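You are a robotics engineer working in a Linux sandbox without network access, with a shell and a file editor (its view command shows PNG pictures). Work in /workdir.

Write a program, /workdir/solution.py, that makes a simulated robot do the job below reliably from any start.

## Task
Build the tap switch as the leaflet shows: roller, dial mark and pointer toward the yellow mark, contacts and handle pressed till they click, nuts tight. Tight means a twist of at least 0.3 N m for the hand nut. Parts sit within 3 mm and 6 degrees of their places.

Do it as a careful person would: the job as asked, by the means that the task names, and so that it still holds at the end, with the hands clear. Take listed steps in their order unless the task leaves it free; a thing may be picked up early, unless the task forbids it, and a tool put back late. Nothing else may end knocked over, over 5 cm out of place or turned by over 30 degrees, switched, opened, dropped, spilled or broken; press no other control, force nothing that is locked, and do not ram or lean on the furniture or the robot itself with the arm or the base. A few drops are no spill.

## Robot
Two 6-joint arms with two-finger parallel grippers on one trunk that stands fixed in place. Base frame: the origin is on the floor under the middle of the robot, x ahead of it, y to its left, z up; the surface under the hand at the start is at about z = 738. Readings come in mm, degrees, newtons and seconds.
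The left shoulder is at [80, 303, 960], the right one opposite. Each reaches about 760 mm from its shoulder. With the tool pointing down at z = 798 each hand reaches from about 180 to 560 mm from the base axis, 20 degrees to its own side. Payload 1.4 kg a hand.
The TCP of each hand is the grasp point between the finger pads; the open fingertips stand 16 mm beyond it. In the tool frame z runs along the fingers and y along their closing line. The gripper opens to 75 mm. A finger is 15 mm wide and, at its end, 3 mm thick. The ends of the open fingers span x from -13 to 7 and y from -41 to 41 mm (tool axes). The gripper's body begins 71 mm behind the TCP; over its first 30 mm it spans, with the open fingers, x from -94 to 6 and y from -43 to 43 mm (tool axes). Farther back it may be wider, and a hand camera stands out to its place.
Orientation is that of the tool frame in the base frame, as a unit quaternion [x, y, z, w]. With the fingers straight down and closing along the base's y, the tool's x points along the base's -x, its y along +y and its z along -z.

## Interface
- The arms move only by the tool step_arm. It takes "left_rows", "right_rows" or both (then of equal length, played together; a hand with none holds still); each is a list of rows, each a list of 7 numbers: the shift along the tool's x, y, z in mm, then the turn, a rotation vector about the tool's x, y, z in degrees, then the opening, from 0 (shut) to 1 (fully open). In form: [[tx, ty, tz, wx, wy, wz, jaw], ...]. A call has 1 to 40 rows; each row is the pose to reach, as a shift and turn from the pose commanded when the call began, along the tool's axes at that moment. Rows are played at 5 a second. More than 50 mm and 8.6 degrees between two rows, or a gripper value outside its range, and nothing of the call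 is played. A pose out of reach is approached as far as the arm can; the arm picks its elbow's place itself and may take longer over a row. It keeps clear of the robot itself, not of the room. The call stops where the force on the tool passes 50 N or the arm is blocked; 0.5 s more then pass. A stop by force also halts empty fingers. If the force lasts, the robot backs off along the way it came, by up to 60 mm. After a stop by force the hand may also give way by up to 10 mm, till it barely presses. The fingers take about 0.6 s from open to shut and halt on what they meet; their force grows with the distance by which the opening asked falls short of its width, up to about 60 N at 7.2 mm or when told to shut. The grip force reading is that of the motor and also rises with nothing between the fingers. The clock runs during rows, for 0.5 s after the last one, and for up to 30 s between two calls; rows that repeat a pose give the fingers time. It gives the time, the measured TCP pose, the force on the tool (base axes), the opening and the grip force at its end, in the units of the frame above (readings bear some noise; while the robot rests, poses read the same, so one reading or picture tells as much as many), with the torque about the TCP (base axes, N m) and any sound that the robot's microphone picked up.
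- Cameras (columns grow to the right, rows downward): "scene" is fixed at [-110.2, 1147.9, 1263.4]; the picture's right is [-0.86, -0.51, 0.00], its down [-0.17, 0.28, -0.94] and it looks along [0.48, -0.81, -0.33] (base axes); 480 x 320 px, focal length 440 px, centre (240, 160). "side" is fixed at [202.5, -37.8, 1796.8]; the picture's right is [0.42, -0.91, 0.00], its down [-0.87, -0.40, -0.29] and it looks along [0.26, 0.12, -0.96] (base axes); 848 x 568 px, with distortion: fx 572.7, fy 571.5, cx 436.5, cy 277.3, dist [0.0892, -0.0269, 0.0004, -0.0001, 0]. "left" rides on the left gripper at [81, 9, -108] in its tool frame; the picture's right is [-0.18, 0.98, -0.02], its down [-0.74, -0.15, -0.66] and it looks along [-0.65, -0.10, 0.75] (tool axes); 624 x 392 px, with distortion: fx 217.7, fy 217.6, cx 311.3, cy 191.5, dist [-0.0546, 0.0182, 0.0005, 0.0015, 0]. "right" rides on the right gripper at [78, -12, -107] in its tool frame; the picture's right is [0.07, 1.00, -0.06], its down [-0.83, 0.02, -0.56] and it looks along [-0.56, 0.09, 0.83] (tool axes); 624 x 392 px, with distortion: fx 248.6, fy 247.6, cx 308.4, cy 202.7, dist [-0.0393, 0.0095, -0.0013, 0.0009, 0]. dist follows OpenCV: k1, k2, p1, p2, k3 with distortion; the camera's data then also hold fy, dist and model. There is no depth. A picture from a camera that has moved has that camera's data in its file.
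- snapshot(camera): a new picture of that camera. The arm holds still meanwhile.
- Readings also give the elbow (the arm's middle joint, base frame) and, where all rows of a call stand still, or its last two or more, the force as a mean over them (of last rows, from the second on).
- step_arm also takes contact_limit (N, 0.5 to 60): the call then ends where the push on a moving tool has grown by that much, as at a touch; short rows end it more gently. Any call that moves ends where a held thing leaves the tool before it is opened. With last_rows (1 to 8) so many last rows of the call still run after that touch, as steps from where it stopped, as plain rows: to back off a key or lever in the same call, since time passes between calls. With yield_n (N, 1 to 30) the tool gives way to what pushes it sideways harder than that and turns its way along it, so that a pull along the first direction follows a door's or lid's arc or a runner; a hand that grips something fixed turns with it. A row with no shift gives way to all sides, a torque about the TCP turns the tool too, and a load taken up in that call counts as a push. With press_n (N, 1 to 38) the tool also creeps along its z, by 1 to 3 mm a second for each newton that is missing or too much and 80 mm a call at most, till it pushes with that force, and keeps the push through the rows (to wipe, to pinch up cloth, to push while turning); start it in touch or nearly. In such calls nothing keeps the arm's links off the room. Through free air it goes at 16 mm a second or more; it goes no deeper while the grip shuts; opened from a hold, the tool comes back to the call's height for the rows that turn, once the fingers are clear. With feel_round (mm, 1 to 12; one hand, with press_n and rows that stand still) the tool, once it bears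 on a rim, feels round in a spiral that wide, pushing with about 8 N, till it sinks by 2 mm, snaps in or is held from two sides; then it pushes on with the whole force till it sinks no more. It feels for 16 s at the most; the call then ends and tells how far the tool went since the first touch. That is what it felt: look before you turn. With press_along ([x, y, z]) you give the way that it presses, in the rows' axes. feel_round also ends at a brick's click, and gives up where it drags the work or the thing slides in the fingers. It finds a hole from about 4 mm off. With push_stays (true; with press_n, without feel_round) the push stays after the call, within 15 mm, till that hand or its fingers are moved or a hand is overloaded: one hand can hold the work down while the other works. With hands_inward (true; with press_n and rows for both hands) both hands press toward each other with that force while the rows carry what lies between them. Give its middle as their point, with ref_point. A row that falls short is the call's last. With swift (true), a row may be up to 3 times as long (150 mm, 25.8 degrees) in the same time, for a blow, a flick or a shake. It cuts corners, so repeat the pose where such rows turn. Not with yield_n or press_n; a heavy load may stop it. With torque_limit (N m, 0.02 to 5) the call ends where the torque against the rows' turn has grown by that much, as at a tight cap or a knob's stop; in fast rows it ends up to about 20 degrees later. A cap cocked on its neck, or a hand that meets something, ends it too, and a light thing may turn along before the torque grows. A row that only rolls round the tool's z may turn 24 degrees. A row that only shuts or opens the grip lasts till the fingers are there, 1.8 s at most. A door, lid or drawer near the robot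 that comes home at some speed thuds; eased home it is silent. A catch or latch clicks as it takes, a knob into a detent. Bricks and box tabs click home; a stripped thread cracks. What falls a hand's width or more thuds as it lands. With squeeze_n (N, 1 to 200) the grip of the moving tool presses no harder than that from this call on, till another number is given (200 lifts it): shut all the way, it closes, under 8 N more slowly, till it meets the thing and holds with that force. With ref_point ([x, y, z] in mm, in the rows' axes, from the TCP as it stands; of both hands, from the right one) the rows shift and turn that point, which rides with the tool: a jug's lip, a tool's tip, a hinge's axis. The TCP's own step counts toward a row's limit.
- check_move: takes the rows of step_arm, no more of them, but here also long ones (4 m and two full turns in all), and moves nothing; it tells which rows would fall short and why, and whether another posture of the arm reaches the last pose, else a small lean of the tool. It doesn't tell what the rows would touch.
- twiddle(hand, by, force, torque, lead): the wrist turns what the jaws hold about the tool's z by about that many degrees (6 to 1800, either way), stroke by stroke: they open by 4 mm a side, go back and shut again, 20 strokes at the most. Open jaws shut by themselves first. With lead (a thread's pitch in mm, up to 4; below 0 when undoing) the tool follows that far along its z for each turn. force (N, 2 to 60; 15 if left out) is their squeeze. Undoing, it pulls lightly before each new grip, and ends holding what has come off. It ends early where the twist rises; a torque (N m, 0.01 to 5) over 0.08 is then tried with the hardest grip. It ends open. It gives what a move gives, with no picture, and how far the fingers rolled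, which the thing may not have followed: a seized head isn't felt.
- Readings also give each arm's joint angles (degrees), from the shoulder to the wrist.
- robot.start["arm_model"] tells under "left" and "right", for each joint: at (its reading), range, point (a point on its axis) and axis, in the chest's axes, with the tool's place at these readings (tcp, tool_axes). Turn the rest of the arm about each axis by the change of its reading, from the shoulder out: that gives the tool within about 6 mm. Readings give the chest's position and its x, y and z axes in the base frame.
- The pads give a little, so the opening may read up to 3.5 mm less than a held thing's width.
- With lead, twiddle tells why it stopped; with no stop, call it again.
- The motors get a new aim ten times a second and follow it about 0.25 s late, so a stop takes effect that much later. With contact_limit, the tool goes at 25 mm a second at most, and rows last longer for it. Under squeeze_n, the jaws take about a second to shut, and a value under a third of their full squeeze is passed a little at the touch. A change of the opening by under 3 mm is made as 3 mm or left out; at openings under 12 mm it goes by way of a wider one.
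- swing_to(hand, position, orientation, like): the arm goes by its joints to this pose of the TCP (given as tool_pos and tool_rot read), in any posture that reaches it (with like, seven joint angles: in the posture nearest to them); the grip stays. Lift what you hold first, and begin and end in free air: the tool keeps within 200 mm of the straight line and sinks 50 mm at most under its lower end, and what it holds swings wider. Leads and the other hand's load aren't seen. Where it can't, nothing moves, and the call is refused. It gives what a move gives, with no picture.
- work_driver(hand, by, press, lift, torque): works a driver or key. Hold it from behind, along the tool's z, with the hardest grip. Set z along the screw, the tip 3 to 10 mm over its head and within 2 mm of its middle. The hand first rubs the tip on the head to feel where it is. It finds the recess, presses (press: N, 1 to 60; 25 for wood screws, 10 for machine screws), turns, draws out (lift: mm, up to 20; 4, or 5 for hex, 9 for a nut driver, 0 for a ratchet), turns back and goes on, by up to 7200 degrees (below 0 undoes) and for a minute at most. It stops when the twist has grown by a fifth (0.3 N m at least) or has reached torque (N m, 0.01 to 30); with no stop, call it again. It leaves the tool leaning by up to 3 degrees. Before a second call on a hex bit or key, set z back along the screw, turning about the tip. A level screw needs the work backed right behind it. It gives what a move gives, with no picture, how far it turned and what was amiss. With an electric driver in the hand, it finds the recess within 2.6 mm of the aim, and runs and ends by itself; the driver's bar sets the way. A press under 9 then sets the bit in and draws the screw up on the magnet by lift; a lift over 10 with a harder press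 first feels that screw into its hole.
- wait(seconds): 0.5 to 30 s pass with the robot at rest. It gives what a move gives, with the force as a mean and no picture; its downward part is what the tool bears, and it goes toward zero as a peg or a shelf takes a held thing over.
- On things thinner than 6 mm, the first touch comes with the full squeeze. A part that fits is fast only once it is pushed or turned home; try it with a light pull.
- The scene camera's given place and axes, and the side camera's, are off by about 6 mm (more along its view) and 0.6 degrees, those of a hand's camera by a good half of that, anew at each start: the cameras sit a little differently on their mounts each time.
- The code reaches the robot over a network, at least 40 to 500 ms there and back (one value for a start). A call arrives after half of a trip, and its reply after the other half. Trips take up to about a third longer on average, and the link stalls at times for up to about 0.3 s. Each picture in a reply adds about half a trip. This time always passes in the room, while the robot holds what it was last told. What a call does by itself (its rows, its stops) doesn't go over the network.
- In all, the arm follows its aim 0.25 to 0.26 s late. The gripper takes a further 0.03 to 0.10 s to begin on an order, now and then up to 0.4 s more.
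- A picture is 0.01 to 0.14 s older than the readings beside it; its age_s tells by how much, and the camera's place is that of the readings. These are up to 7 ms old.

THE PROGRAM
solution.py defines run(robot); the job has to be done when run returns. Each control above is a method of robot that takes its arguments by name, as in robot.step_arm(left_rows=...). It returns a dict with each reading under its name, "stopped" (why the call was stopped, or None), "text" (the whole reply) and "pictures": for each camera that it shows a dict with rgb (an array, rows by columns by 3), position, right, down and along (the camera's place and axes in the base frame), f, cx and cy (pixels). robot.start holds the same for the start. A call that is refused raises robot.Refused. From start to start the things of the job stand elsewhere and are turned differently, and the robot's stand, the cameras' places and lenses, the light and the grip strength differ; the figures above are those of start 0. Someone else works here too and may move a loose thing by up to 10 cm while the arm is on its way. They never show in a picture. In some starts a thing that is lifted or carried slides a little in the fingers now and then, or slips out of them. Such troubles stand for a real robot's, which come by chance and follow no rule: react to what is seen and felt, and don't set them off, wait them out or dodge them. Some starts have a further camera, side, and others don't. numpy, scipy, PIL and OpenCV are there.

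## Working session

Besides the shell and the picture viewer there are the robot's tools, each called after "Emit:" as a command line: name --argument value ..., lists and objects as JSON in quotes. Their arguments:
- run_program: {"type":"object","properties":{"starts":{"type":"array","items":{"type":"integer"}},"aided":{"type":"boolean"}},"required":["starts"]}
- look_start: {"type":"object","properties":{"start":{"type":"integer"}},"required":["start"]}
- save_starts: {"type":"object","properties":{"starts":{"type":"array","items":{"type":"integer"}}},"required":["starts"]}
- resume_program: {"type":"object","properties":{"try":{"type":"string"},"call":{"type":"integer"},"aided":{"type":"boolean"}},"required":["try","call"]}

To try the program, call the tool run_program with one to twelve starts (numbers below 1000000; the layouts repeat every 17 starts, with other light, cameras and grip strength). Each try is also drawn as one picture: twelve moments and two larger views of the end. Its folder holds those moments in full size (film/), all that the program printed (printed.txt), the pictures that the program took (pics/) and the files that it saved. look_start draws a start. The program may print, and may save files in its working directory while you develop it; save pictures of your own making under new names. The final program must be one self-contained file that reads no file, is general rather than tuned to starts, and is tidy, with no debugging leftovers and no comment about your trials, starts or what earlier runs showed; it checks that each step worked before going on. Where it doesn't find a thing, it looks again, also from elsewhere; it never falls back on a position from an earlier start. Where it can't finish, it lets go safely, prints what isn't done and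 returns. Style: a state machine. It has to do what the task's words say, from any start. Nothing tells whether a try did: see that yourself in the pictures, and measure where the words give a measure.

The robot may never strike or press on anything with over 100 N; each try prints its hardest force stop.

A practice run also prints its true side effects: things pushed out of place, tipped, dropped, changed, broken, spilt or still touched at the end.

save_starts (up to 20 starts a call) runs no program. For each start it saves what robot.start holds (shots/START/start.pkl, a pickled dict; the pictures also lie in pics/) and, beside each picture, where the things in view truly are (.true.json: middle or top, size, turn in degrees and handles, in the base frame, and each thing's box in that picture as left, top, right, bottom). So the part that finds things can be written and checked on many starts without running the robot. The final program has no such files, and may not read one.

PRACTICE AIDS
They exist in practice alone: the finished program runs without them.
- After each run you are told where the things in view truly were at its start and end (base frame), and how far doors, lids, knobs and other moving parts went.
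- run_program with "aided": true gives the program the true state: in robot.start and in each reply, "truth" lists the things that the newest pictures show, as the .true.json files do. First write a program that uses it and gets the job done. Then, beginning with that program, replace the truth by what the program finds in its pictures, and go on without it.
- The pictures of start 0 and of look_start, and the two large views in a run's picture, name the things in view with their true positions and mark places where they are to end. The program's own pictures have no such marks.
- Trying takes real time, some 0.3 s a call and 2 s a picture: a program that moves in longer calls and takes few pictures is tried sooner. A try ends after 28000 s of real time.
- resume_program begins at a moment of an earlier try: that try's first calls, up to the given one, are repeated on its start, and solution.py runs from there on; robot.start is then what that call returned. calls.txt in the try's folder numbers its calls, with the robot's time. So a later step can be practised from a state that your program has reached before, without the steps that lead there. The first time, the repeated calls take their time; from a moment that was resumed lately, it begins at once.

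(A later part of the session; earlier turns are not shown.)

```bash
cd /workdir && cat src/h_bench.py src/i_plan.py
```

```text
@dataclass(eq=False)
class Part:
    kind: Kind
    pose: np.ndarray
    seat: np.ndarray = None  # its pose on the base, once it is fitted
    fast: bool = False  # whether it has also been pressed home or tightened
    tries: int = 0  # to make it fast


def patches(views, colour, z, radius, area):
    """The places (x, y) on a level where the views agree on a patch of colour, the clearest first."""
    cell = max(2.2, radius / 12)
    xs, ys = (np.arange(low - 2 * radius, high + 2 * radius, cell) for low, high in area)
    grid = np.stack(np.broadcast_arrays(xs[:, None], ys, z), -1)
    votes, total = 0.0, 0.05
    for view in views:
        pixels = view.pixels(grid)
        weight = view.shows(pixels) * np.clip(unit(view.pose[:3, 3] - grid)[..., 2] - 0.4, 0, 1)
        votes, total = votes + weight * colour(view.sample(pixels)), total + weight
    votes, n = np.float32(votes / total), int(2 * radius / cell)
    r = cell * np.hypot(*np.mgrid[-n:n + 1, -n:n + 1]) / radius
    inside, around = r <= 1, (r > 1.3) & (r <= 2)
    contrast = cv2.filter2D(votes, -1, inside / inside.sum() - around / around.sum())
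    peaks = (contrast >= cv2.dilate(contrast, np.uint8(r <= 1.5))) & (contrast > 0.1)
    peaks[:n] = peaks[-n:] = peaks[:, :n] = peaks[:, -n:] = False
    return sorted(zip(grid[peaks][:, :2], contrast[peaks]), key=lambda patch: -patch[1])


def best_views(views, shape, T):
    x, y, z = point(T, shape.middle)
    around = circle(shape.radius, z, x, y, n=8)
    return sorted(views, key=lambda view: length(view.pose[:3, 3] - (x, y, z))
                  / (0.01 + view.shows(view.pixels(around)).mean() ** 2))[:4]


class Bench:
    """What is known of the things on the table."""
    AREA = np.array([(190, 800), (-580, 580)])
    SURE, LIKELY = 0.5, 0.27  # share of its contours that a thing has to show anywhere, and where it is expected

    def __init__(self, arms):
        self.calibration, self.kinds = Calibration(arms), Catalogue()
        self.base, self.parts, self.fixtures = None, [], []
        self.base_moved = False

    @property
    def table(self):
        return self.calibration.table

    def things(self, without=()):
        known = [part for part in [self.base, *self.parts] if part and part not in without]
        return [(part.kind.shape, part.pose if part.seat is None else self.base.pose @ part.seat) for part in known]

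    def relief(self, without=(), extra=()):
        return Relief(self.table, [*self.things(without), *self.fixtures, *extra])

    def fitted(self, kind=None):
        return [part for part in self.parts if part.seat is not None and kind in (None, part.kind)]

    def riders(self, T):
        """The fitted parts as they would stand if the base had a pose."""
        return [(part.kind.shape, T @ part.seat) for part in self.fitted()]

    def missing(self, kind):
        return len(kind.seats) - sum(part.kind is kind for part in self.parts)

    @property
    def complete(self):
        return not any(map(self.missing, self.kinds.order))

    def occupied(self, p):
        return any(shape.hides(point(inverse(T), [*p[:2], self.table])[None], point(inverse(T), [*p[:2], 1200]), 2)[0]
                   for shape, T in self.things())

    def locate(self, part, views, slack, turn=12, enough=SURE):
        """Refines a resting part's pose, which may be so many mm and degrees off, and tells how well it shows."""
        T, shape, screens = part.pose, part.kind.shape, self.things([part])
        rise, tilt = (4, 0.7) if shape.is_big else (0.7 * len(views), 0.2)  # only a big thing's size tells its height
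        doubt, scores, shares = spread(slack, slack, rise, tilt, tilt, turn), [0.0], [0.05]
        for view in views:
            slide = 2 * np.sqrt(doubt[0, 0] + doubt[1, 1]) * view.focal[0] / length(view.pose[:3, 3] - T[:3, 3])
            found = fit(view, shape, T, doubt, screens, int(np.clip(slide, 3, 36)))
            scores.append(found.score), shares.append(found.share ** 2)
            if found.score > enough:
                T, doubt = found.pose, 2 * found.doubt + spread(1.5, 1.5, 1, 0.05, 0.05, 1)
        level = shift(z=0 if shape.is_big else part.pose[2, 3] - T[2, 3])
        if part.kind is self.kinds.contact and self.bore_shows(T, views, screens) < 0:
            T = T @ shift(z=2 * shape.middle[2]) @ UPSIDE_DOWN
        return Fit(level @ T, doubt, np.average(scores, weights=shares), np.sqrt(max(shares)))

    def sight_base(self, view):
        """The base's pose as one view has it, which makes up for the arm's errors in that posture."""
        return fit(view, self.kinds.base.shape, self.base.pose, spread(4, 4, 3, 0.5, 0.5, 2), self.things([self.base]), 12)

    def shows_seated(self, part, view):
        home = shift(z=part.kind.short) @ self.sight_base(view).pose @ part.seat
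        found = fit(view, part.kind.shape, home, spread(0.4, 0.4, 6, 0.5, 0.5, 3), self.things([part]), 12)
        note("seated", part.kind.name, found.score * 100, found.share * 100, difference(found.pose, home), view=view, items=[(part.kind.shape, found.pose)], loud=1)
        return found.score > self.LIKELY and abs(found.pose[2, 3] - home[2, 3]) < 5

    def bore_shows(self, T, views, screens):
        """Above 0 if a contact's dark bore is at the end where the pose has it, below 0 if it is at the other."""
        evidence, half = 0.0, self.kinds.contact.shape.middle[2]
        for view in views:
            eye = view.pose[:3, 3]
            facing = unit(point(inverse(T), eye) - half * Z)[2]
            z = half * (1 + np.sign(facing))
            rings = np.vstack([circle(1, z, n=10), circle(4.4, z, n=10)])
            points = apply(T, rings)
            hidden = any(s.hides(apply(inverse(S), points), point(inverse(S), eye), 0).any() for s, S in screens)
            if abs(facing) > 0.25 + 0.3 / len(views) and view.shows(view.pixels(points)).all() and not hidden:
                green = view.sample(view.pixels(apply(T @ shift(*np.mgrid[-2:3, -2:3].reshape(2, -1)), rings)))[..., 1]
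                darkest = (green[:, :10].mean(1) / (np.percentile(green[:, 10:], 20, axis=1) + 1e-3)).min()
                evidence += np.clip(darkest - 0.69, -0.35, 0.2) * facing ** 3 / length(eye - points[0]) ** 2
        return evidence

    def guesses(self, kind, rest, place, views, slack):
        """The likeliest poses of a kind that rests in a given way with its patch at a place, and the best views of it."""
        patch = point(rest, kind.patch)
        turns = [0] if len(kind.twins(rest)) > 1 else np.arange(0, 360, 10 if kind.shape.is_big else 22.5)
        guesses = shift(*place, self.table) @ rot("z", turns) @ shift(*-patch[:2]) @ rest
        views = best_views(views, kind.shape, guesses[0])
        reach = int(slack * views[0].focal[0] / length(views[0].pose[:3, 3] - guesses[0, :3, 3])) + 2
        outlines = [Outline(views[0], kind.shape, T, most=120) for T in guesses]
        matches = np.array([o.best_slide(reach)[1] if len(o.points) > 5 else 0 for o in outlines])
        return guesses[np.argsort(-matches)[:3]], views

    def matches(self, kind, views, area, slack, count):
        """Merits and poses of what looks like a kind, the best first. Odd rests are tried only if need be."""
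        matches = []
        for i, rest in enumerate(kind.rests):
            places = patches(views, kind.colour, self.table + point(rest, kind.patch)[2], kind.patch_radius, area)
            for place, contrast in itertools.islice((p for p in places if not self.occupied(p[0])), count + 9):
                if sum(merit > 0.95 for merit, _ in matches) < count:
                    guesses, nearest = self.guesses(kind, rest, place, views, slack)
                    found = best_fit(self.locate(Part(kind, T), nearest, slack) for T in guesses)
                    matches.append((found.score + 0.4 * min(contrast, 0.7) - 0.1 * (i > 0), found.pose))
            if sum(merit > 0.85 for merit, _ in matches) >= count:
                break
        note(kind.name, [(round(m, 2), T[:3, 3].round(), round(T[2, 2], 1)) for m, T in sorted(matches, key=lambda m: -m[0])[:count + 2]])
        return sorted(matches, key=lambda match: -match[0])

    def refresh(self, views):
        """Follows loose parts that have shifted a little, and forgets those that are gone from their places."""
        for part in [part for part in self.parts if part.seat is None]:
            found = self.locate(part, best_views(views, part.kind.shape, part.pose), 7)
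            note("refresh", part.kind.name, found.score * 100, found.share * 100, difference(found.pose, part.pose)) if found.share > 0.9 and (found.score < 0.5 or length(found.pose[:3, 3] - part.pose[:3, 3]) > 8) else 0
            if found.score > self.SURE:
                part.pose = found.pose
            elif found.score < self.LIKELY and found.share > 0.9:
                self.parts.remove(part)

    def discover(self, views, area=AREA):
        """Adds the missing parts that the views show, and gives the places of the best doubtful matches."""
        doubtful = {}
        self.refresh(views)
        for kind in sorted(self.kinds.order, key=lambda kind: -kind.shape.radius) * 2:
            slack = 3 + min(kind.shape.radius / 5, 8)
            for merit, T in self.matches(kind, views, area, slack, self.missing(kind)) if self.missing(kind) else ():
                if self.missing(kind) and not self.occupied(point(T, kind.shape.middle)):
                    if merit > 0.72:
                        self.parts.append(Part(kind, T))
                    else:
                        doubtful.setdefault(kind, T[:3, 3])
        return [place for kind, place in doubtful.items() if self.missing(kind)]

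    def discover_base(self, views):
        """Finds the base roughly, in views whose poses may still be some degrees off."""
        kind, plate = self.kinds.base, self.kinds.plate
        mark = point(plate.seats[0], plate.patch) if self.fitted(plate) else MARK * self.calibration.scale
        for place, _ in patches(views, kind.colour, self.table + BASE_HEIGHT, kind.patch_radius, self.AREA)[:4]:
            for view in self.guesses(kind, kind.rests[0], place, views, 0)[1]:
                found = best_fit(fit(view, kind.shape, T, spread(30, 30, 20, 4, 4, 6), (), 40, (8, 5, 3, 1.5))
                                 for T in self.guesses(kind, kind.rests[0], place, [view], 40)[0])
                found = fit(view, kind.shape, found.pose, spread(5, 5, 5, 1, 1, 1), self.riders(found.pose))
                either_way = found.pose @ rot("z", [0, 180])
                marks = view.pixels(point(either_way, mark))
                yellow = view.sample(marks) @ (0, 1, -1)
                note("base", place, found.score * 100, found.pose[:3, 3], yellow * 100, view.shows(marks))
                if found.score > self.SURE and view.shows(marks).all() and np.ptp(yellow) > 0.15:
                    self.base = Part(kind, either_way[yellow.argmax()])
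                    return True
        return False

    def calibrate(self, views):
        """Learns from views of the base where it now stands, and corrects their poses."""
        calibration, earlier = self.calibration, len(self.calibration.sightings)
        calibration.stands.append(np.r_[self.base.pose[:2, 3], heading(self.base.pose[:2, 0])])
        for slide, reaches in (36, (8, 5, 3, 1.5)), (0, (4, 2.5, 1.5)):
            del calibration.sightings[earlier:]
            for view in views:
                found = fit(view, self.kinds.base.shape, calibration.base, spread(20, 20, 20, 4, 4, 4),
                            self.things([self.base]), slide, reaches)
                if found.score > self.SURE and found.share > 0.4:
                    calibration.add(view, found)
            calibration.solve()
            self.kinds.rescale(calibration.scale)
            for view in views:
                view.pose = view.arm.forward(view.joints, view.arm.errors) @ view.rounding @ view.arm.eye
        self.base.pose, self.base_moved = calibration.base, False
        note("calibrated", len(views), len(calibration.sightings) - earlier, round(calibration.scale * 100, 1), calibration.table, calibration.stands[-1], *[a.errors for a in calibration.arms])


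# ---------------------------------------------------------------- planning

PLAY = 7.0  # room between an open finger and the part
WORK_PLACE = np.array([325.0, 0.0])  # where both hands reach all over the base from straight above


@dataclass
class Move:
    """A hand takes hold of a part and brings it along a way of poses."""
    cost: float
    arm: Arm = None
    part: Part = None
    grasp: np.ndarray = None  # the tool's pose in the part's frame
    width: float = 0.0
    way: list = ()
    seat: np.ndarray = None  # the pose on the base where the way ends, if it does
    sweep: float = 0.0  # how far the hand can roll from its grasp

    @property
    def tool(self):
        return self.way[0] @ self.grasp

    def follow(self, displacement):
        self.way[0] = displacement @ self.way[0]


@dataclass
class Nudge:
    """Shut fingers, led through the tool poses, pull a part over the table to about the outcome."""
    cost: float
    arm: Arm
    part: Part
    tools: np.ndarray
    outcome: np.ndarray

    @property
    def tool(self):
        return self.tools[0]

    def follow(self, displacement):
        self.tools = displacement @ self.tools


def cheapest(moves):
    return min(moves, key=lambda move: move.cost, default=Move(np.inf))


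def effort(arm, tools, openings, relief, step=8, margins=(3, 9)):
    """How awkward each pose of the tool is: infinite if it is out of reach or would touch something."""
    costs = np.full(tools.shape[:-2], np.inf)
    downward = tools[..., 2, 2] < -0.5
    tools, openings = tools[downward], np.broadcast_to(np.round(openings), downward.shape)[downward]
    leeway = np.minimum(arm.solve(tools)[1], arm.solve(shift(z=25) @ tools)[1] + 2)
    prices = np.where(leeway > 2, 1 / np.maximum(leeway, 2) + 0.5 * (1 + tools[:, 2, 2]), np.inf)
    for T in arm.mishaps:
        prices += 1.5 * ((length(tools[:, :3, 3] - T[:3, 3]) < 15) & (abs(tools - T)[:, :3, :3].max((1, 2)) < 0.3))
    for opening in np.unique(openings):
        chosen = np.flatnonzero((openings == opening) & np.isfinite(prices))
        for some in np.array_split(chosen, 1 + len(chosen) // 150):
            points = apply(tools[some], arm.cloud(opening, step))
            prices[some] += np.select([~relief.clear(points, margin) for margin in margins], [np.inf, 0.5])
    costs[downward] = prices
    return costs


def eased(tools, most):
    """Tool poses with the gripper's heel raised off the table; the held part leans by that angle, up to the most."""
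    excess = np.clip(np.degrees(np.arcsin(np.clip(tools[..., 2, 0], -1, 1))) - 36, 0, most)
    return tools @ shift(*PINCH) @ rot("y", -excess) @ shift(*-PINCH)


class Router:
    """Finds the cheapest chain of moves that fits a part of one kind, setting it down in between where need be.

    A hold is an arm with one of the kind's grasps. For each hold, `onward` is the cost of all that follows."""

    def __init__(self, bench, arms, kind, base_pose, reserved=()):
        self.bench, self.arms, self.kind, self.base_pose, self.reserved = bench, arms, kind, base_pose, reserved
        taken = [part.seat[:3, 3] for part in bench.fitted(kind)]
        seats = np.vstack([kind.twins(s) for s in kind.seats if all(length(s[:3, 3] - t) > 10 for t in taken)])
        relief = Relief(bench.table, []) if reserved else bench.relief()
        costs = self.holds(base_pose @ seats, relief) + np.tile(kind.drawbacks, len(arms))
        costs = np.maximum(costs, self.holds(shift(z=kind.entry) @ base_pose @ seats, relief))
        costs[:, np.tile(kind.grasps[:, 2, 2] > -0.99, len(arms))] = np.inf  # parts are fitted from straight above
        self.onward, self.seats = costs.min(0), list(seats[costs.argmin(0)])
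        self.goals = base_pose @ seats[costs.argmin(0)]

    def holds(self, poses, relief, lean=0, **options):
        """The cost of each hold at each pose of a part."""
        tools = eased(poses[:, None] @ self.kind.grasps, lean)
        tools[abs(tools[..., 2, 1]) > 0.27] = np.eye(4)  # the jaws have to close about level
        return np.hstack([effort(arm, tools, self.kind.widths + 2 * PLAY, relief, **options) for arm in self.arms])

    def spots(self, relief):
        """The roomiest spot in each field of the table."""
        fields = np.mgrid[260:590:10, -450:450:10].reshape(2, 3, 11, 6, 15).transpose(1, 3, 2, 4, 0).reshape(18, -1, 2)
        room = np.minimum(relief.room(fields), 130) - 0.05 * length(fields - fields.mean(1, keepdims=True))
        return fields[np.arange(18), room.argmax(1)][room.max(1) > 45]

    def add_stopovers(self):
        """Also considers setting the part down on the way. While room is reserved, it has to be set down."""
        kind, relief = self.kind, self.bench.relief(extra=self.reserved)
        stops, putting, taking = [], [], []
        for (x, y), rest in itertools.product(self.spots(relief), kind.rests[:2] if kind.is_round else [UPRIGHT]):
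            poses = shift(x, y, self.bench.table) @ rot("z", TURNS) @ shift(*-point(rest, kind.shape.middle)[:2]) @ rest
            crowding = np.select([~relief.clear(apply(poses, kind.skin), margin) for margin in (24, 44)], [np.inf, 0.3])
            put, take = (self.holds(poses, relief, lean, step=20, margins=(12, 24)) for lean in (9, 0))
            take = take + np.tile(kind.drawbacks, len(self.arms))
            stops.append(poses)
            putting.append(put + crowding[:, None] + length((x, y) - WORK_PLACE) / 2000)
            taking.append(take if len(kind.twins(rest)) == 1 else np.broadcast_to(take.min(0), take.shape))
        if stops:
            stops, putting, taking = np.vstack(stops), np.vstack(putting), np.vstack(taking)
            onward = self.onward
            for _ in range(4):
                detours = 1 + putting + (taking + onward).min(1, keepdims=True)
                onward = np.minimum(self.onward, detours.min(0))
            for hold in np.flatnonzero((onward < self.onward) | bool(self.reserved)):
                stop = detours[:, hold].argmin()
                self.onward[hold], self.goals[hold], self.seats[hold] = detours[stop, hold], stops[stop], None

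    def first_move(self, part):
        kind, poses = self.kind, self.kind.twins(part.pose)
        costs = self.holds(poses, self.bench.relief([part])) + np.tile(kind.drawbacks, len(self.arms)) + self.onward
        costs += length(self.goals[:, :3, 3] - part.pose[:3, 3]) / 2000
        costs -= np.hstack([(poses[:, None] @ kind.grasps)[..., :3, 0] @ arm.pose[:3, 0] / 20 for arm in self.arms])
        twin, hold = np.unravel_index(costs.argmin(), costs.shape)
        arm, grasp = divmod(hold, len(kind.grasps))
        return Move(costs[twin, hold], self.arms[arm], part, kind.grasps[grasp], kind.widths[grasp],
                    [poses[twin], self.goals[hold]], self.seats[hold])

    def nudge(self, part):
        """A pull with shut fingers that leaves a part better placed: nearer, freer or, for the plate, turned."""
        kind, T, table, moves = self.kind, part.pose, self.bench.table, []
        relief = lane = self.bench.relief([part])
        pulls = [(kind.shape.middle, shift(*step) @ T) for r in (40, 75) for step in circle(r, 0, n=12)]
        if kind is self.bench.kinds.plate:
            lane = Relief(table, self.bench.things([part]))
            pulls = [(70 * end * X, T @ shift(-14 * end) @ rot("z", turn) @ shift(14 * end))
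                     for end in (-1, 1) for turn in (-60, -40, 40, 60)]
        for hook, after in pulls:
            on_table = after[0, 3] > min(T[0, 3], 280) and abs(after[1, 3]) < max(abs(T[1, 3]), 420)
            if not (on_table and lane.clear(apply(between(T, after, 4), kind.skin), 2).all()):
                continue
            start, pull = point(T, hook), point(after, hook) - point(T, hook)
            skin = apply(T, kind.skin) - start
            rim = -(skin @ unit(pull))[abs(np.cross(skin, unit(pull))[:, 2]) < 9].min()
            start[2] = max(start[2] + skin[:, 2].min(), table + 0.7 * min(np.ptp(skin[:, 2]), 24))
            afterward = min((self.holds(kind.twins(after), relief) + self.onward).min(), 8)
            for arm, behind in itertools.product(self.arms, (18, 10, 2, -6)):
                track = np.linspace(start - unit(pull) * (rim + behind), start + pull - unit(pull) * (rim + 4), 4)
                turns = rot("y", -np.r_[10:40:10, 40:60:3][:, None]) @ DOWN @ rot("z", [-90, 0, 90]) @ shift(*-PINCH)
                tools = (shift(*track.T) @ rot("z", heading(track - arm.mount[:3, 3])))[:, None, None] @ turns
                costs = effort(arm, tools, 0, relief, 12)
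                roll = costs.min(1).max(0).argmin()
                cost = costs.min(1).max(0)[roll] + afterward - behind / 10 + length(track[-1] - arm.mount[:3, 3]) / 100
                moves.append(Nudge(cost, arm, part, tools[range(4), costs[:, :, roll].argmin(1), roll], after))
        return cheapest(moves)


def plan_press(bench, arms, part):
    """The best way to put shut fingers on top of a fitted part."""
    T, moves = bench.base.pose @ part.seat, []
    grasps = shift(z=part.kind.shape.corners[:, 2].max() + FINGERTIP) @ DOWN @ rot("z", TURNS)
    for arm in arms:
        costs = effort(arm, shift(z=Relief.HEADROOM) @ T @ grasps, 0, bench.relief([part]))
        moves.append(Move(costs.min(), arm, part, grasps[costs.argmin()], 0, [T]))
    return cheapest(moves)


def plan_twist(bench, arms, nut):
    """The hand and the grasp with which a nut can be turned in long strokes."""
    T, width, moves = bench.base.pose @ nut.seat, nut.kind.widths[0], []
    grasps = shift(z=12) @ DOWN @ shift(*-PINCH) @ rot("z", np.arange(0, 720, 5))
    for rank, arm in enumerate(arms):
        free = np.isfinite(effort(arm, T @ grasps, width + 2 * PLAY, Relief(bench.table, [])))
        for first, after in np.flatnonzero(np.diff(np.pad(free, 1))).reshape(-1, 2):
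            sweep = 5 * (after - 1 - first)
            if sweep >= 20:
                moves.append(Move(100 / sweep + 0.3 * rank, arm, nut, grasps[first], width, [T], sweep=sweep))
    return cheapest(moves)


def trailing(T, hook, track):
    """The poses of the base while a stud is led along a track: it swivels about a point beyond its far end."""
    arm = -2.5 * hook * (1, 1, 0)
    tail, poses = point(T, hook + arm), []
    for p in track:
        tail = p + unit(tail - p) * length(arm)
        poses.append(shift(*p) @ rot("z", heading(tail - p) - heading(arm)) @ shift(*-hook))
    return np.array(poses)


def plan_tow(bench, arms):
    """The best way to tow the base to the work place by a stud, and the parts that lie in it."""
    base, kind, plans = bench.base, bench.kinds.base, []
    half = kind.shape.corners.max(0)[:2]

    def in_the_way(points, way, margin):
        distances = length(np.maximum(abs(apply(inverse(way), points)[..., :2]) - half, 0)).min(1)
        margins = np.linspace(min(distances[0] - 2, margin), 2 * margin, len(way))
        return (distances < np.clip(margins, 1, 1.5 * margin)).any()

    for side, bow in itertools.product((-1, 1), (0, -60, 60, -120, 120)):
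        grasps = kind.grasps[(side * kind.grasps[:, 0, 3] > 0) & (kind.grasps[:, 2, 2] < -0.6) & (kind.grasps[:, 2, 0] < 0.1)]
        hook = point(grasps[0], PINCH)
        start = point(base.pose, hook)
        end, t = np.r_[WORK_PLACE, start[2]], np.linspace(0, 1, 23)[:, None]
        for _ in range(8):
            way = trailing(base.pose, hook, start + t * (end - start) + 2 * t * (1 - t) * bow * np.cross(Z, unit(end - start)))
            miss = WORK_PLACE - way[-1, :2, 3]
            end[:2] += miss
        blocking = [part for part in bench.parts if part.seat is None and in_the_way(apply(part.pose, part.kind.skin), way, 20)]
        cost = sum(part.kind.shape.radius / 20 for part in blocking) + (abs(bow) + length(end - start)) / 300 + length(miss)
        if not any(in_the_way(apply(T, shape.skin(10)), way, 14) for shape, T in bench.fixtures):
            rest = Shape([solid for solid in kind.shape.solids if length((solid.middle - hook)[:2]) > 5])
            reliefs = [Relief(bench.table, [(rest, T), *bench.riders(T)]) for T in way[::11]]
            pulls = unit(np.gradient(point(way, hook), axis=0))[::11]
            for arm in arms:  # a pull along the pads may draw the stud out from between them
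                costs = np.maximum.accumulate([effort(arm, T @ grasps, 30, relief, 16) + ((T @ grasps)[:, :3, 0] @ pull) ** 2
                                               for T, relief, pull in zip(way[::11], reliefs, pulls)])
                for stage, price in (2, 0), (1, 3):  # all the way, or else half of it
                    move = Move(cost + price + costs[stage].min(), arm, base, grasps[costs[stage].argmin()], 8)
                    move.way = way[:11 * stage + 1]
                    plans.append((move, way, blocking))
    return min(plans, key=lambda plan: plan[0].cost, default=(Move(np.inf), [], []))
```

```bash
cd /workdir && cat src/a_geometry.py src/b_shapes.py src/c_kinematics.py
```

```text
import contextlib
import itertools
from dataclasses import dataclass
from enum import Enum, auto
from functools import lru_cache

import cv2
import numpy as np
from scipy.optimize import least_squares
from scipy.spatial import ConvexHull
from scipy.spatial.transform import Rotation

HANDS = ("left", "right")


# ---------------------------------------------------------------- poses (4 x 4, mm, degrees)

def rot(axis, degrees):
    """Turn about the x, y or z axis; an array of angles gives a stack of poses."""
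    a = np.radians(degrees)
    i, j = {"x": (1, 2), "y": (2, 0), "z": (0, 1)}[axis]
    T = np.zeros(np.shape(a) + (4, 4)) + np.eye(4)
    T[..., i, i] = T[..., j, j] = np.cos(a)
    T[..., j, i], T[..., i, j] = np.sin(a), -np.sin(a)
    return T


def shift(x=0.0, y=0.0, z=0.0):
    xyz = np.stack(np.broadcast_arrays(x, y, z), -1)
    T = np.zeros(xyz.shape[:-1] + (4, 4)) + np.eye(4)
    T[..., :3, 3] = xyz
    return T


def pose(position, R):
    T = np.eye(4)
    T[:3, :3], T[:3, 3] = R, position
    return T


def inverse(T):
    return np.linalg.inv(T)


def apply(T, points):
    """Points (n x 3) through one pose or a stack of poses."""
    return np.asarray(points, float) @ np.swapaxes(T[..., :3, :3], -1, -2) + T[..., None, :3, 3]


def point(T, p):
    return T[..., :3, :3] @ np.asarray(p, float) + T[..., :3, 3]


def nudged(T, d):
    """T shifted by d[:3] and turned about its own origin by the rotation vector d[3:]."""
    return pose(T[:3, 3] + d[:3], cv2.Rodrigues(np.radians(d[3:6]))[0] @ T[:3, :3])


def difference(A, B):
    """The d for which nudged(B, d) is A; also for stacks."""
    R = A[..., :3, :3] @ np.swapaxes(B[..., :3, :3], -1, -2)
    return np.concatenate([A[..., :3, 3] - B[..., :3, 3], Rotation.from_matrix(R).as_rotvec(degrees=True)], -1)


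def heading(v):
    v = np.asarray(v)
    return np.degrees(np.arctan2(v[..., 1], v[..., 0]))


def wrap(degrees, period=360.0):
    return (degrees + period / 2) % period - period / 2


def length(v):
    return np.linalg.norm(v, axis=-1)


def unit(v):
    return v / np.maximum(length(v), 1e-9)[..., None]


def between(A, B, count):
    """Poses in even steps from A (left out) to B."""
    return np.array([nudged(A, difference(B, A) * (i + 1) / count) for i in range(count)])

# ---------------------------------------------------------------- shapes

# How the inside of a contour differs from its outside, as weights on red, green, blue and yellowness.
LIGHT, DARK, WARM, GOLD, ANY = range(5)
TONES = np.array([[1, 0, 0, 0], [0, -1, 0, 0], [1, 0, -1, 0], [0.15, 0.4, -0.75, 0.4], [0, 0, 0, 0]], np.float32)


def circle(r, z, x=0.0, y=0.0, n=40):
    a = np.arange(n) * 2 * np.pi / n
    return np.column_stack([x + r * np.cos(a), y + r * np.sin(a), np.full(n, z)])


def flat(corners, z):
    return np.column_stack([corners, np.full(len(corners), z)]).astype(float)


def rectangle(x0, x1, y0, y1):
    return [(x0, y0), (x1, y0), (x1, y1), (x0, y1)]


class Solid:
    """A convex piece. Its outline is looked for in pictures if it has a tone."""

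    def __init__(self, corners, tone=None, rough=None):
        self.corners, self.tone = np.asarray(corners, float), tone
        self.rough = self.corners if rough is None else rough
        self.planes = np.unique(ConvexHull(self.rough).equations.round(5), axis=0)
        self.middle = (self.corners.min(0) + self.corners.max(0)) / 2
        self.radius = length(self.corners - self.middle).max()

    def skin(self, step):
        """Points about a step apart on the surface."""
        n = int(4 * self.radius / step) + 1
        mix = np.array([(i, j, n - i - j) for i in range(n + 1) for j in range(n + 1 - i)]) / n
        points = np.vstack([self.corners, *(mix @ self.corners[ConvexHull(self.corners).simplices])])
        return points[np.unique(np.round(points / step), axis=0, return_index=True)[1]]

    def hides(self, points, eye, margin):
        """Whether the lines from the points to the eye pass through the piece, grown by the margin."""
        at = points @ self.planes[:, :3].T + self.planes[:, 3] - margin
        rate = (eye - points) @ self.planes[:, :3].T + 1e-9
        enter = np.where(rate < 0, -at / rate, 0).max(1)
        leave = np.where(rate > 0, -at / rate, 1).min(1)
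        return np.maximum(enter, 0) < np.minimum(leave, 1)

    def silhouette(self, eye):
        """The corners that outline the piece, counter-clockwise as the eye sees them."""
        w = unit(eye - self.middle)
        u = unit(np.cross([0.36, 0.8, 0.48], w))
        rays = (self.corners - eye) @ np.array([u, np.cross(w, u), -w]).T
        seen = (1000 * rays[:, :2] / np.maximum(rays[:, 2:], 1)).astype(np.float32)
        return self.corners[cv2.convexHull(seen, returnPoints=False)[:, 0]]


def turned(profile, tone=None, x=0.0, y=0.0):
    """A round piece from (radius, height) pairs."""
    fine, rough = (np.vstack([circle(r, z, x, y, n) for r, z in profile]) for n in (40, 14))
    return Solid(fine, tone, rough)


def prism(corners, z0, z1, tone=None):
    return Solid(np.vstack([flat(corners, z0), flat(corners, z1)]), tone)


def along_loop(loop, step):
    """Evenly spaced points of a closed line, and its direction at each."""
    sides = np.roll(loop, -1, 0) - loop
    ends = np.cumsum(length(sides))
    count = max(6, int(ends[-1] / step))
    way = (np.arange(count) + 0.5) * ends[-1] / count
    i = np.searchsorted(ends, way)
    tangents = unit(sides[i])
    return loop[i] + sides[i] - tangents * (ends[i] - way)[:, None], tangents


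class Shape:
    """Convex pieces, and marks on their level faces as (loop, tone, side): side 1 faces up, -1 down."""

    def __init__(self, solids, marks=()):
        self.solids, self.marks = list(solids), list(marks)
        self.corners = np.vstack([s.corners for s in self.solids])
        self.middle = (self.corners.min(0) + self.corners.max(0)) / 2
        self.radius = length(self.corners - self.middle).max()
        self.is_big = self.radius > 60

    def scaled(self, scale):
        return Shape([Solid(scale * s.corners, s.tone, scale * s.rough) for s in self.solids],
                     [(scale * loop, tone, side) for loop, tone, side in self.marks])

    def skin(self, step):
        return np.vstack([s.skin(step) for s in self.solids])

    def hides(self, points, eye, margin):
        if not np.any(length(np.cross(unit(points - eye), self.middle - eye)) < self.radius + margin):
            return np.zeros(len(points), bool)
        return np.any([s.hides(points, eye, margin) for s in self.solids], 0)

    def contours(self, eye, step):
        """Points, directions and tones of the contours that the eye can see."""
        loops = [(s.silhouette(eye), s.tone, i) for i, s in enumerate(self.solids) if s.tone is not None]
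        loops += [(loop[::side], tone, -1) for loop, tone, side in self.marks
                  if side * unit(eye - loop[0])[2] > 0.2]
        samples = [along_loop(loop, step) for loop, _, _ in loops]
        points, tangents = (np.vstack(column) for column in zip(*samples))
        counts = [len(p) for p, _ in samples]
        tones, owner = (np.repeat([loop[k] for loop in loops], counts) for k in (1, 2))
        lifted = points + 0.6 * unit(eye - points)
        seen = np.ones(len(points), bool)
        for i, solid in enumerate(self.solids):
            near = length(np.cross(unit(points - eye), solid.middle - eye)) < solid.radius
            near = np.flatnonzero(near & seen & (owner != i))
            alike = (tones[near] == solid.tone) & (owner[near] >= 0)
            start = np.where(alike[:, None], 2 * points[near] - eye, lifted[near])
            seen[near] = ~solid.hides(start, eye, 0.0)
        return points[seen], tangents[seen], tones[seen]



# ---------------------------------------------------------------- kinematics

DOWN = rot("y", 180)
JOINT_AXES = "zyyyzx"
LINKS = [shift(20) @ rot("y", -90), shift(264), shift(245, 0, 60), shift(74), shift(), shift(166.3, 0, -44) @ rot("y", 90)]
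JOINT_LOW = np.array([-145.0, -88, 42, -88, -88, -118])  # with a straighter elbow the readings are unreliable
JOINT_HIGH = np.array([145.0, 118, 175, 88, 88, 118])
STIFFNESS = np.array([80.0, 80, 80, 40, 10, 10]) * 1000 * np.pi / 180  # N mm per degree


def chain(root, joints):
    """The frames of the six joints and of the tool."""
    frames = [root + np.zeros(np.shape(joints)[:-1] + (4, 4))]
    for i, (axis, link) in enumerate(zip(JOINT_AXES, LINKS)):
        frames.append(frames[-1] @ rot(axis, np.asarray(joints)[..., i]) @ link)
    return frames


def levers(frames, p):
    """Torque on each joint (N mm) from one newton at the point p."""
    axes = np.array([frame[:3, "xyz".index(axis)] for frame, axis in zip(frames, JOINT_AXES)])
    return np.cross(axes, p - np.array(frames)[:6, :3, 3])


def solve_joints(root, T):
    """Joint angles for tool poses; for a pose that is too far the elbow comes out straight."""
    T = inverse(root) @ T
    wrist = point(T, (-44, 0, -166.3))
    azimuth = heading(wrist)
    local = rot("z", -azimuth) @ T
    z = local[..., :3, 2]
    yaw, pitch = np.degrees(np.arcsin(np.clip(z[..., 1], -1, 1))), np.arctan2(-z[..., 2], z[..., 0])
    roll = heading((rot("z", -yaw) @ rot("y", -np.degrees(pitch)) @ local)[..., 1:3, 1])
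    out, up = length(wrist[..., :2]) - 20 - 74 * np.cos(pitch), wrist[..., 2] + 74 * np.sin(pitch)
    upper, fore, crank = 264, np.hypot(245, 60), np.arctan2(60, 245)
    bend = np.arccos(np.clip((out ** 2 + up ** 2 - upper ** 2 - fore ** 2) / (2 * upper * fore), -1, 1))
    shoulder = np.arctan2(out, up) - np.arctan2(fore * np.sin(bend), upper + fore * np.cos(bend))
    elbow = bend + crank
    return np.stack([azimuth, *np.degrees([shoulder, elbow, pitch + np.pi / 2 - shoulder - elbow]), yaw, roll], -1)
```

```bash
cd /workdir && cat src/d_view.py src/g_scene.py; cat dev/wrap.py dev/ed.py lg.sh
```

```text
# ---------------------------------------------------------------- pictures

class View:
    """A picture, with its colours scaled so that the table is white, and the pose of its camera."""

    def __init__(self, picture):
        self.rgb = picture["rgb"].astype(np.float32)
        self.size = np.array(self.rgb.shape[1::-1])
        self.focal = np.array([picture["f"], picture.get("fy", picture["f"])])
        self.centre = np.array([picture["cx"], picture["cy"]]) - 0.5
        self.dist = np.array(picture.get("dist", np.zeros(5)), float)
        axes = np.array([picture["right"], picture["down"], picture["along"]]).T
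        self.pose = pose(picture["position"], Rotation.from_matrix(axes).as_matrix())
        self.free = np.ones(self.rgb.shape[:2], np.uint8)

    def project(self, points):
        """Pixels of points in the camera's frame."""
        depth = np.maximum(points[..., 2], 0.4 * length(points[..., :2]) + 1e-6)
        x, y = points[..., 0] / depth, points[..., 1] / depth
        k1, k2, p1, p2, k3 = self.dist
        r = np.minimum(x * x + y * y, 0.3 * length(self.size / self.focal) ** 2)  # the model ends at the corners
        gain = 1 + r * (k1 + r * (k2 + r * k3))
        bent = [x * gain + 2 * p1 * x * y + p2 * (r + 2 * x * x), y * gain + p1 * (r + 2 * y * y) + 2 * p2 * x * y]
        return np.stack(bent, -1) * self.focal + self.centre

    def pixels(self, points):
        return self.project(apply(inverse(self.pose), points))

    def on_level(self, pixels, z):
        """Where the rays of the pixels meet the level z."""
        ideal = (np.asarray(pixels, float).reshape(-1, 1, 2) - self.centre) / self.focal
        rays = flat(cv2.undistortPoints(ideal, np.eye(3), self.dist)[:, 0], 1) @ self.pose[:3, :3].T
        return self.pose[:3, 3] + rays * ((z - self.pose[2, 3]) / np.minimum(rays[:, 2], -1e-3))[:, None]

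    def shows(self, pixels):
        inside = np.all((pixels > 2) & (pixels < self.size - 3), -1)
        u, v = np.moveaxis(np.clip(np.round(pixels), 0, self.size - 1).astype(int), -1, 0)
        return inside & (self.free[v, u] > 0)

    def stencil(self, shape, T, grow):
        """The pixels that a shape covers."""
        mask, T = np.zeros_like(self.free), inverse(self.pose) @ T
        eye = inverse(T)[:3, 3]
        for solid in shape.solids:
            if point(T, solid.middle)[2] > 0:
                outline = self.project(apply(T, along_loop(solid.silhouette(eye), 2.0)[0]))
                cv2.fillPoly(mask, [np.round(outline).astype(np.int32)], 1)
        return cv2.dilate(mask, cv2.getStructuringElement(cv2.MORPH_ELLIPSE, (2 * grow + 1,) * 2))

    def balance(self, table):
        grid = np.mgrid[4:self.size[0]:8, 4:self.size[1]:8].reshape(2, -1).T
        grid = grid[self.shows(grid)]
        x, y, _ = self.on_level(grid, table).T
        on_table = (x > 200) & (x < 680) & (abs(y) < 470)
        grid = grid[on_table] if on_table.sum() > 50 else grid
        colours = self.rgb[grid[:, 1], grid[:, 0]]
        order = np.argsort(colours.min(1))
        self.rgb /= np.maximum(np.median(colours[order[len(order) // 2:len(order) * 9 // 10]], 0), 20)

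    def sample(self, pixels):
        grid = pixels.astype(np.float32).reshape(len(pixels), -1, 2)
        colours = cv2.remap(self.rgb, grid, None, cv2.INTER_LINEAR, borderMode=cv2.BORDER_REPLICATE)
        return colours.reshape(pixels.shape[:-1] + (3,))


# How clearly (0 to 1) colours stand out from the table in one way or another.

def warm(colours):
    return np.clip(5 * (colours[..., 0] - colours[..., 2]) / (colours[..., 0] + 0.15) - 0.8, 0, 1)


def dark(colours):
    return np.clip(3 * (0.68 - colours.max(-1)), 0, 1) * (1 - warm(colours))


def dim(colours):
    return np.clip(2 * (1.1 - colours.max(-1)), 0, 1)


def warm_or_dark(colours):
    return warm(colours) + dark(colours)


class Outline:
    """The contours of a shape as they should appear in a view, less what the screens (shape, pose) hide."""

    def __init__(self, view, shape, T, screens=(), most=1000, spacing=2.5):
        self.view = view
        eye = point(inverse(T), view.pose[:3, 3])
        points, tangents, tones = shape.contours(eye, spacing * length(eye - shape.middle) / view.focal[0])
        seen = view.shows(view.pixels(apply(T, points)))
        for screen, S in screens:
            back = inverse(S)
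            seen[seen] = ~screen.hides(apply(back @ T, points[seen]), point(back, view.pose[:3, 3]), 1.2)
        self.share, seen = seen.mean(), np.flatnonzero(seen)[::1 + seen.sum() // most]
        self.points, self.tangents, self.tones = points[seen], tangents[seen], tones[seen]
        self.place(T)

    def place(self, T):
        self.pixels = self.view.pixels(apply(T, self.points))
        self.ways = unit(self.view.pixels(apply(T, self.points + 0.1 * self.tangents)) - self.pixels)
        self.normals = self.ways[:, ::-1] * [-1, 1]

    def sample(self, pixels):
        colours = self.view.sample(pixels)
        green, blue = colours[..., 1:2], colours[..., 2:]
        return np.concatenate([colours, (green - blue) / (green + blue + 0.2)], -1)

    def contrast(self, steps):
        """Steps of colour from outside to inside (... x points x 4), measured by each point's tone."""
        return np.where(self.tones == ANY, 0.6 * length(steps[..., :3]), (steps * TONES[self.tones]).sum(-1))

    def edges(self, reach):
        """For each point, how far outward its edge lies in the picture and how clear it is (0 to 1)."""
        steps = np.arange(-reach - 1.5, reach + 1.6, 0.5)
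        line = self.pixels + steps[:, None, None] * self.normals
        colours = self.sample(line + 0.8 * self.ways) + self.sample(line - 0.8 * self.ways)
        drop = self.contrast((colours[:-4] + colours[1:-3] - colours[3:-1] - colours[4:]) / 3).T
        before, at, after = drop[:, :-2], drop[:, 1:-1], drop[:, 2:]
        steps = steps[3:-3]
        peaks = np.where((at >= before) & (at > after), np.maximum(at, 0), 0)
        best = np.argmax(np.sqrt(peaks) * np.exp(-0.5 * (steps / reach) ** 2), 1)
        before, at, after, peak = (a[np.arange(len(best)), best] for a in (before, at, after, peaks))
        fine = np.clip(0.25 * (before - after) / np.minimum(before - 2 * at + after, -1e-6), -0.25, 0.25)
        return steps[best] + fine, peak ** 2 / (peak ** 2 + 0.05 ** 2)

    def slopes(self, spots):
        """The contrast across the contours and along them, with the points put on these pixels."""
        across, along = (self.contrast(self.sample(spots - 1.5 * d) - self.sample(spots + 1.5 * d))
                         for d in (self.normals, self.ways))
        return np.maximum(across, 0), abs(along)

    def best_slide(self, reach):
        """The slide across the picture with which the contours meet the most edges, and that share."""
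        steps = np.arange(-reach, reach + 1, 1 if reach < 6 else 2)
        slides = np.stack(np.meshgrid(steps, steps), -1).reshape(-1, 2)
        spots = self.pixels + slides[:, None]
        across, along = self.slopes(spots)
        scores = (across / (across + along + 0.06) * self.view.shows(spots)).mean(1)
        best = np.argmax(scores * (1 - 0.05 * (length(slides) / max(reach, 1)) ** 2))
        return slides[best], scores[best]


@dataclass
class Fit:
    pose: np.ndarray
    doubt: np.ndarray  # covariance of a nudge to the pose
    score: float = 0.0  # share of the visible contours that were found
    share: float = 0.0  # share of the contours that are visible


def best_fit(fits):
    return max(fits, key=lambda found: found.score)


def spread(*deviations):
    return np.diag(np.square(deviations)).astype(float)


def fit(view, shape, T, doubt, screens=(), slide=0, reaches=None):
    """Nudges a pose, as far as the doubt allows, till the shape's contours lie on the picture's edges."""
    camera, reaches = inverse(view.pose), reaches or (10, 6) * bool(slide and shape.is_big) + (4, 2.5, 1.5)
    prior = np.eye(6 + len(TONES)) / 0.25 ** 2
    prior[:6, :6] = inverse(doubt)
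    values = np.zeros(len(prior))  # the nudge, then the pixels by which each tone's contours swell

    def rates(outline):
        moved = np.array([camera @ nudged(T, values[:6] + d) for d in 0.01 * np.eye(6)])
        return np.moveaxis(view.project(apply(moved, outline.points)) - outline.pixels, 0, -1) / 0.01

    for reach in (0,) * bool(slide) + reaches:
        outline = Outline(view, shape, nudged(T, values), screens, 1000 if reach else 150)
        if len(outline.points) < 8:
            return Fit(T, doubt)
        if not reach:
            A, b = rates(outline).reshape(-1, 6), np.tile(outline.best_slide(slide)[0], len(outline.points))
            values[:6] = np.linalg.solve(A.T @ A + prior[:6, :6] * len(b) / 8, A.T @ b)
        for _ in range(3 * bool(reach)):
            outline.place(nudged(T, values))
            offsets, clear = outline.edges(reach)
            offsets -= values[6 + outline.tones]
            A = np.column_stack([np.einsum("nk,nkv->nv", outline.normals, rates(outline)),
                                 np.eye(len(TONES))[outline.tones]])
            weights = clear / (1 + (offsets / (0.55 * reach)) ** 2) ** 2 / (0.6 * reach) ** 2
            covariance = inverse(A.T @ (A * weights[:, None]) + prior)
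            values += covariance @ (A.T @ (weights * offsets) - prior @ values)
    across, along = outline.slopes(outline.pixels + offsets[:, None] * outline.normals)
    score = np.mean(clear * (abs(offsets) < 1.1) * (along < 0.55 * across + 0.015))
    return Fit(nudged(T, values), covariance[:6, :6], float(score), outline.share)


# ---------------------------------------------------------------- the scene

TRUNK = flat(rectangle(60, 186, -600, 600), 868)


class Calibration:
    """Finds the arms' errors, the parts' scale and the table's height from sightings of the base."""

    def __init__(self, arms):
        self.arms, self.sightings = arms, []
        self.scale, self.table = 1.0, 738.0
        self.stands = []  # x, y and turn of the base, for each place that it has stood at

    @property
    def base(self):
        x, y, turn = self.stands[-1]
        return shift(x, y, self.table + BASE_HEIGHT * self.scale) @ rot("z", turn)

    def add(self, view, found):
        seen = inverse(view.pose) @ found.pose
        seen[:3, 3] /= self.scale
        weight = np.linalg.cholesky(inverse(4 * found.doubt + spread(0.5, 0.5, 0.5, 0.15, 0.15, 0.15))).T
        self.sightings.append((view.arm, view.joints, view.rounding, seen, weight, len(self.stands) - 1))

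    def solve(self):
        groups = [[np.array(column) for column in zip(*[s[1:] for s in self.sightings if s[0] is arm])]
                  for arm in self.arms]

        def misfit(x):
            errors, (scale, table), stands = x[:36].reshape(2, -1), x[36:38], x[38:].reshape(-1, 3)
            bases = shift(stands[:, 0], stands[:, 1], table + BASE_HEIGHT * scale / 100) @ rot("z", stands[:, 2])
            parts = [((errors - ERROR_MEAN) / ERROR_SPREAD).ravel(), [(scale - 100) / 5, (table - 738) / 8]]
            for arm, own, group in zip(self.arms, errors, groups):
                if group:
                    joints, rounding, seen, weight, stand = group
                    seen = seen.copy()
                    seen[:, :3, 3] *= scale / 100
                    off = difference(arm.forward(joints, own) @ rounding @ arm.eye @ seen, bases[stand])
                    off = np.einsum("nij,nj->ni", weight, off)
                    parts.append((off / (1 + (length(off)[:, None] / 5) ** 2) ** 0.25).ravel())
            return np.concatenate(parts)

        start = np.r_[self.arms[0].errors, self.arms[1].errors, 100 * self.scale, self.table, np.ravel(self.stands)]
        x = least_squares(misfit, start, ftol=1e-5, max_nfev=30).x
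        self.arms[0].errors, self.arms[1].errors = x[:36].reshape(2, -1)
        self.scale, self.table, self.stands = x[36] / 100, x[37], list(x[38:].reshape(-1, 3))


class Relief:
    """The heights of the table and of the things (shape, pose) on it, in cells of 2 mm."""
    HEADROOM = 8.0
    CELL, CORNER, SIZE = 2.0, np.array([60, -700]), np.array([440, 700])

    def __init__(self, table, things):
        self.table, self.maps = table, {0: np.full(self.SIZE, table, np.float32)}
        pieces = [apply(T, solid.corners) for shape, T in things for solid in shape.solids]
        for corners in sorted(pieces + [TRUNK], key=lambda corners: corners[:, 2].max()):
            outline = cv2.convexHull(self.cells(corners)[:, ::-1].copy())
            cv2.fillConvexPoly(self.maps[0], outline, corners[:, 2].max() + self.HEADROOM)

    def cells(self, points):
        return np.clip(np.round((points[..., :2] - self.CORNER) / self.CELL), 0, self.SIZE - 1).astype(np.int32)

    def gap(self, points, margin):
        """How far the points of each set stay above everything within the margin around them."""
        if margin not in self.maps:
            disc = cv2.getStructuringElement(cv2.MORPH_ELLIPSE, (2 * round(margin / self.CELL) + 1,) * 2)
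            self.maps[margin] = cv2.dilate(self.maps[0], disc)
        cells = self.cells(points)
        return (points[..., 2] - self.maps[margin][cells[..., 0], cells[..., 1]]).min(-1)

    def clear(self, points, margin):
        """Whether each set of points keeps the margin from all things; it may graze the table."""
        return self.gap(points, margin) > -3.5

    def room(self, points):
        """How far each point is from the nearest thing, seen from above."""
        distances = cv2.distanceTransform(np.uint8(self.maps[0] < self.table + 1), cv2.DIST_L2, 5) * self.CELL
        cells = self.cells(points)
        return distances[cells[..., 0], cells[..., 1]]


# ---- dev wrapper
import pickle,time,traceback,os
np.set_printoptions(precision=1,suppress=True,linewidth=250,legacy='1.25')
cv2.setNumThreads(1)
LOG=open('notes.txt','w');TXT=open('texts.txt','w');NOW=dict(t=0,n=0,pic=0,truth=[])
def _fmt(x): return '%.1f'%x if isinstance(x,(float,np.floating)) else str(x)
def note(*a,view=None,items=(),job=None,loud=0):
    s='%d %.0fs '%(NOW['n'],NOW['t'])+' '.join(map(_fmt,a))
    if view is not None:
        NOW['pic']+=1;os.makedirs('ov',exist_ok=True);s+=' [ov%d]'%NOW['pic']
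        im=cv2.resize(np.clip(view.rgb*190,0,255).astype(np.uint8)[:,:,::-1],None,fx=2,fy=2,interpolation=cv2.INTER_CUBIC)
        for sh,T in items:
            for p in Outline(view,sh,T).pixels: cv2.circle(im,tuple(np.round((p*2+.5)*8).astype(int).tolist()),5,(0,255,0),-1,cv2.LINE_AA,3)
        cv2.imwrite('ov/%d.jpg'%NOW['pic'],im[::-1,::-1])
        pickle.dump(dict(text=s,k=view.k,view={a:b for a,b in view.__dict__.items() if a not in('rgb','free','arm')},scale=JOB[0].bench.calibration.scale,table=JOB[0].bench.table,
            items=[(_name(sh),T) for sh,T in items],fit=NOW.get('fit'),things=[(_name(sh),T) for sh,T in JOB[0].bench.things()]),open('ov/%d.pkl'%NOW['pic'],'wb'))
    print(s,file=LOG,flush=True)
    if job is not None and a[1]=='PLAN':
        os.makedirs('st',exist_ok=True);
        st=dict(errors=[x.errors for x in job.arms],eyes=[x.eye for x in job.arms],cal=(job.bench.calibration.scale,job.bench.calibration.table,job.bench.calibration.stands,[(s[0].hand,*s[1:]) for s in job.bench.calibration.sightings]),base=job.bench.base.pose,parts=[(p.kind.name,p.pose,p.seat) for p in job.bench.parts],fix=[T for _,T in job.bench.fixtures],arm=job.arm.hand,jaws=[x.jaw for x in job.arms],last=NOW['last'])
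        pickle.dump(st,open('st/%d.pkl'%NOW['n'],'wb'))
        if STOP(job): raise SystemExit
JOB=[]
_init=Job.__init__
def _init2(s,r): JOB.append(s);_init(s,r)
Job.__init__=_init2
def _name(sh):
    K=JOB[0].bench.kinds
    return ([k.name for k in [K.base,*K.order] if k.shape is sh]+['gripper'])[0]
_fit=fit
def fit(view,shape,T,doubt,screens=(),*a,**k):
    NOW['fit']=(_name(shape),T,doubt,[(_name(s),S) for s,S in screens],a,k,bool(view.free.all()))
    return _fit(view,shape,T,doubt,screens,*a,**k)
_look=Arm.look
def _look2(s,table):
    v=_look(s,table);v.k,v.width,v.tool,v.hand,v.truth=NOW['n'],s.width,s.pose,s.hand,NOW['truth']
    v.white=NOW['rgb'].reshape(-1,3).mean(0)/v.rgb.reshape(-1,3).mean(0,dtype=float);os.makedirs('lk',exist_ok=True)
    cv2.imwrite('lk/%d.png'%v.k,NOW['rgb'][:,:,::-1],[cv2.IMWRITE_PNG_COMPRESSION,1])
    pickle.dump({a:b for a,b in v.__dict__.items() if a not in('rgb','free','arm')},open('lk/%d.pkl'%v.k,'wb'))
    return v
Arm.look=_look2
_print=print
def print(*a,**k):
    if 'file' not in k: note('PRINT',*a)
    _print(*a,**k)
class Proxy:
    def __init__(s,r): s._r=r;s.start=r.start;s.Refused=r.Refused
    def __getattr__(s,n):
        def call(**k):
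            NOW['n']+=1;r=getattr(s._r,n)(**k);NOW['t']=r.get('time_s',NOW['t'])
            if n=='snapshot': NOW['rgb']=r['pictures'][k['camera']]['rgb'];NOW['truth']=r.get('truth',[])
            else:
                NOW['last']={a:b for a,b in r.items() if a!='pictures'}
                skip=('left_','right_','chest','time_s','truth','left joints allow','right joints allow');h=k.get('hand') or ('left' if 'left_rows' in k else 'right')
                _print(NOW['n'],NOW['t'],n,{a:(len(b) if 'rows' in a else np.round(b,2) if isinstance(b,list) else b) for a,b in k.items()},r.get(h+'_tool_pos'),r.get(h+'_width'),r.get(h+'_wrist_force'),r.get('stopped') or '',' | '.join(l for l in r['text'].split('\n') if not l.startswith(skip)),{a:b for a,b in r.items() if not a.startswith(skip) and a not in('text','pictures','stopped')},file=TXT,flush=True)
            return r
        return call
RESUME=None
STOP=lambda job:False
def run(robot):
    t0=time.process_time()
    try:
        if RESUME:
            st=pickle.load(open('/workdir/runs/%s/st/%d.pkl'%RESUME,'rb'));px=Proxy(robot);NOW['n']=RESUME[1]
            px.start={**px.wait(seconds=.5),'pictures':{h:px.snapshot(camera=h)['pictures'][h] for h in HANDS}}
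            job=Job(px);B=job.bench;C=B.calibration;A=dict(zip(HANDS,job.arms))
            for a,e,y,j in zip(job.arms,st['errors'],st['eyes'],st['jaws']): a.errors,a.eye,a.jaw=e,y,j
            C.scale,C.table,C.stands,sg=st['cal'];C.sightings=[(A[s[0]],*s[1:]) for s in sg];B.kinds.rescale(C.scale);K={k.name:k for k in B.kinds.order}
            B.base=Part(B.kinds.base,st['base']);B.parts=[Part(K[n],T,s,s is not None) for n,T,s in st['parts']];B.fixtures=[(STAND,T) for T in st['fix']];job.arm=A[st['arm']]
            job.run(State.PLAN)
        else: Job(Proxy(robot)).run()
    except SystemExit: pass
    except Exception: print(traceback.format_exc()[-900:])
    import resource
    note('cpu',time.process_time()-t0,'MB',resource.getrusage(0).ru_maxrss//1024)
import glob
def _f(k): return [f for f in sorted(glob.glob('/workdir/src/*.py')) if f.split('/')[-1].startswith(k)][0] if len(k)==1 else '/workdir/'+k
def sub(k,a,b):
    f=_f(k);s=open(f).read();assert s.count(a)==1,(f,s.count(a),a);open(f,'w').write(s.replace(a,b))
def cut(k,a,b,new):
    """replace from start of a up to start of b"""
    f=_f(k);s=open(f).read();assert s.count(a)==1,(f,s.count(a),a);i=s.index(a);j=s.index(b,i+1) if b else len(s);open(f,'w').write(s[:i]+new+s[j:])
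#!/bin/bash
# lg.sh run [regex]
grep -v ' STATE ' /workdir/runs/$1/notes.txt | grep -E "${2:-.}" | sed -E 's/ +/ /g; s/\[ /[/g; s/ \]/]/g; s/array//g; s/-0\.([] ])/0\1/g; s/\.([] ,])/\1/g' | cut -c1-${W:-170}
```

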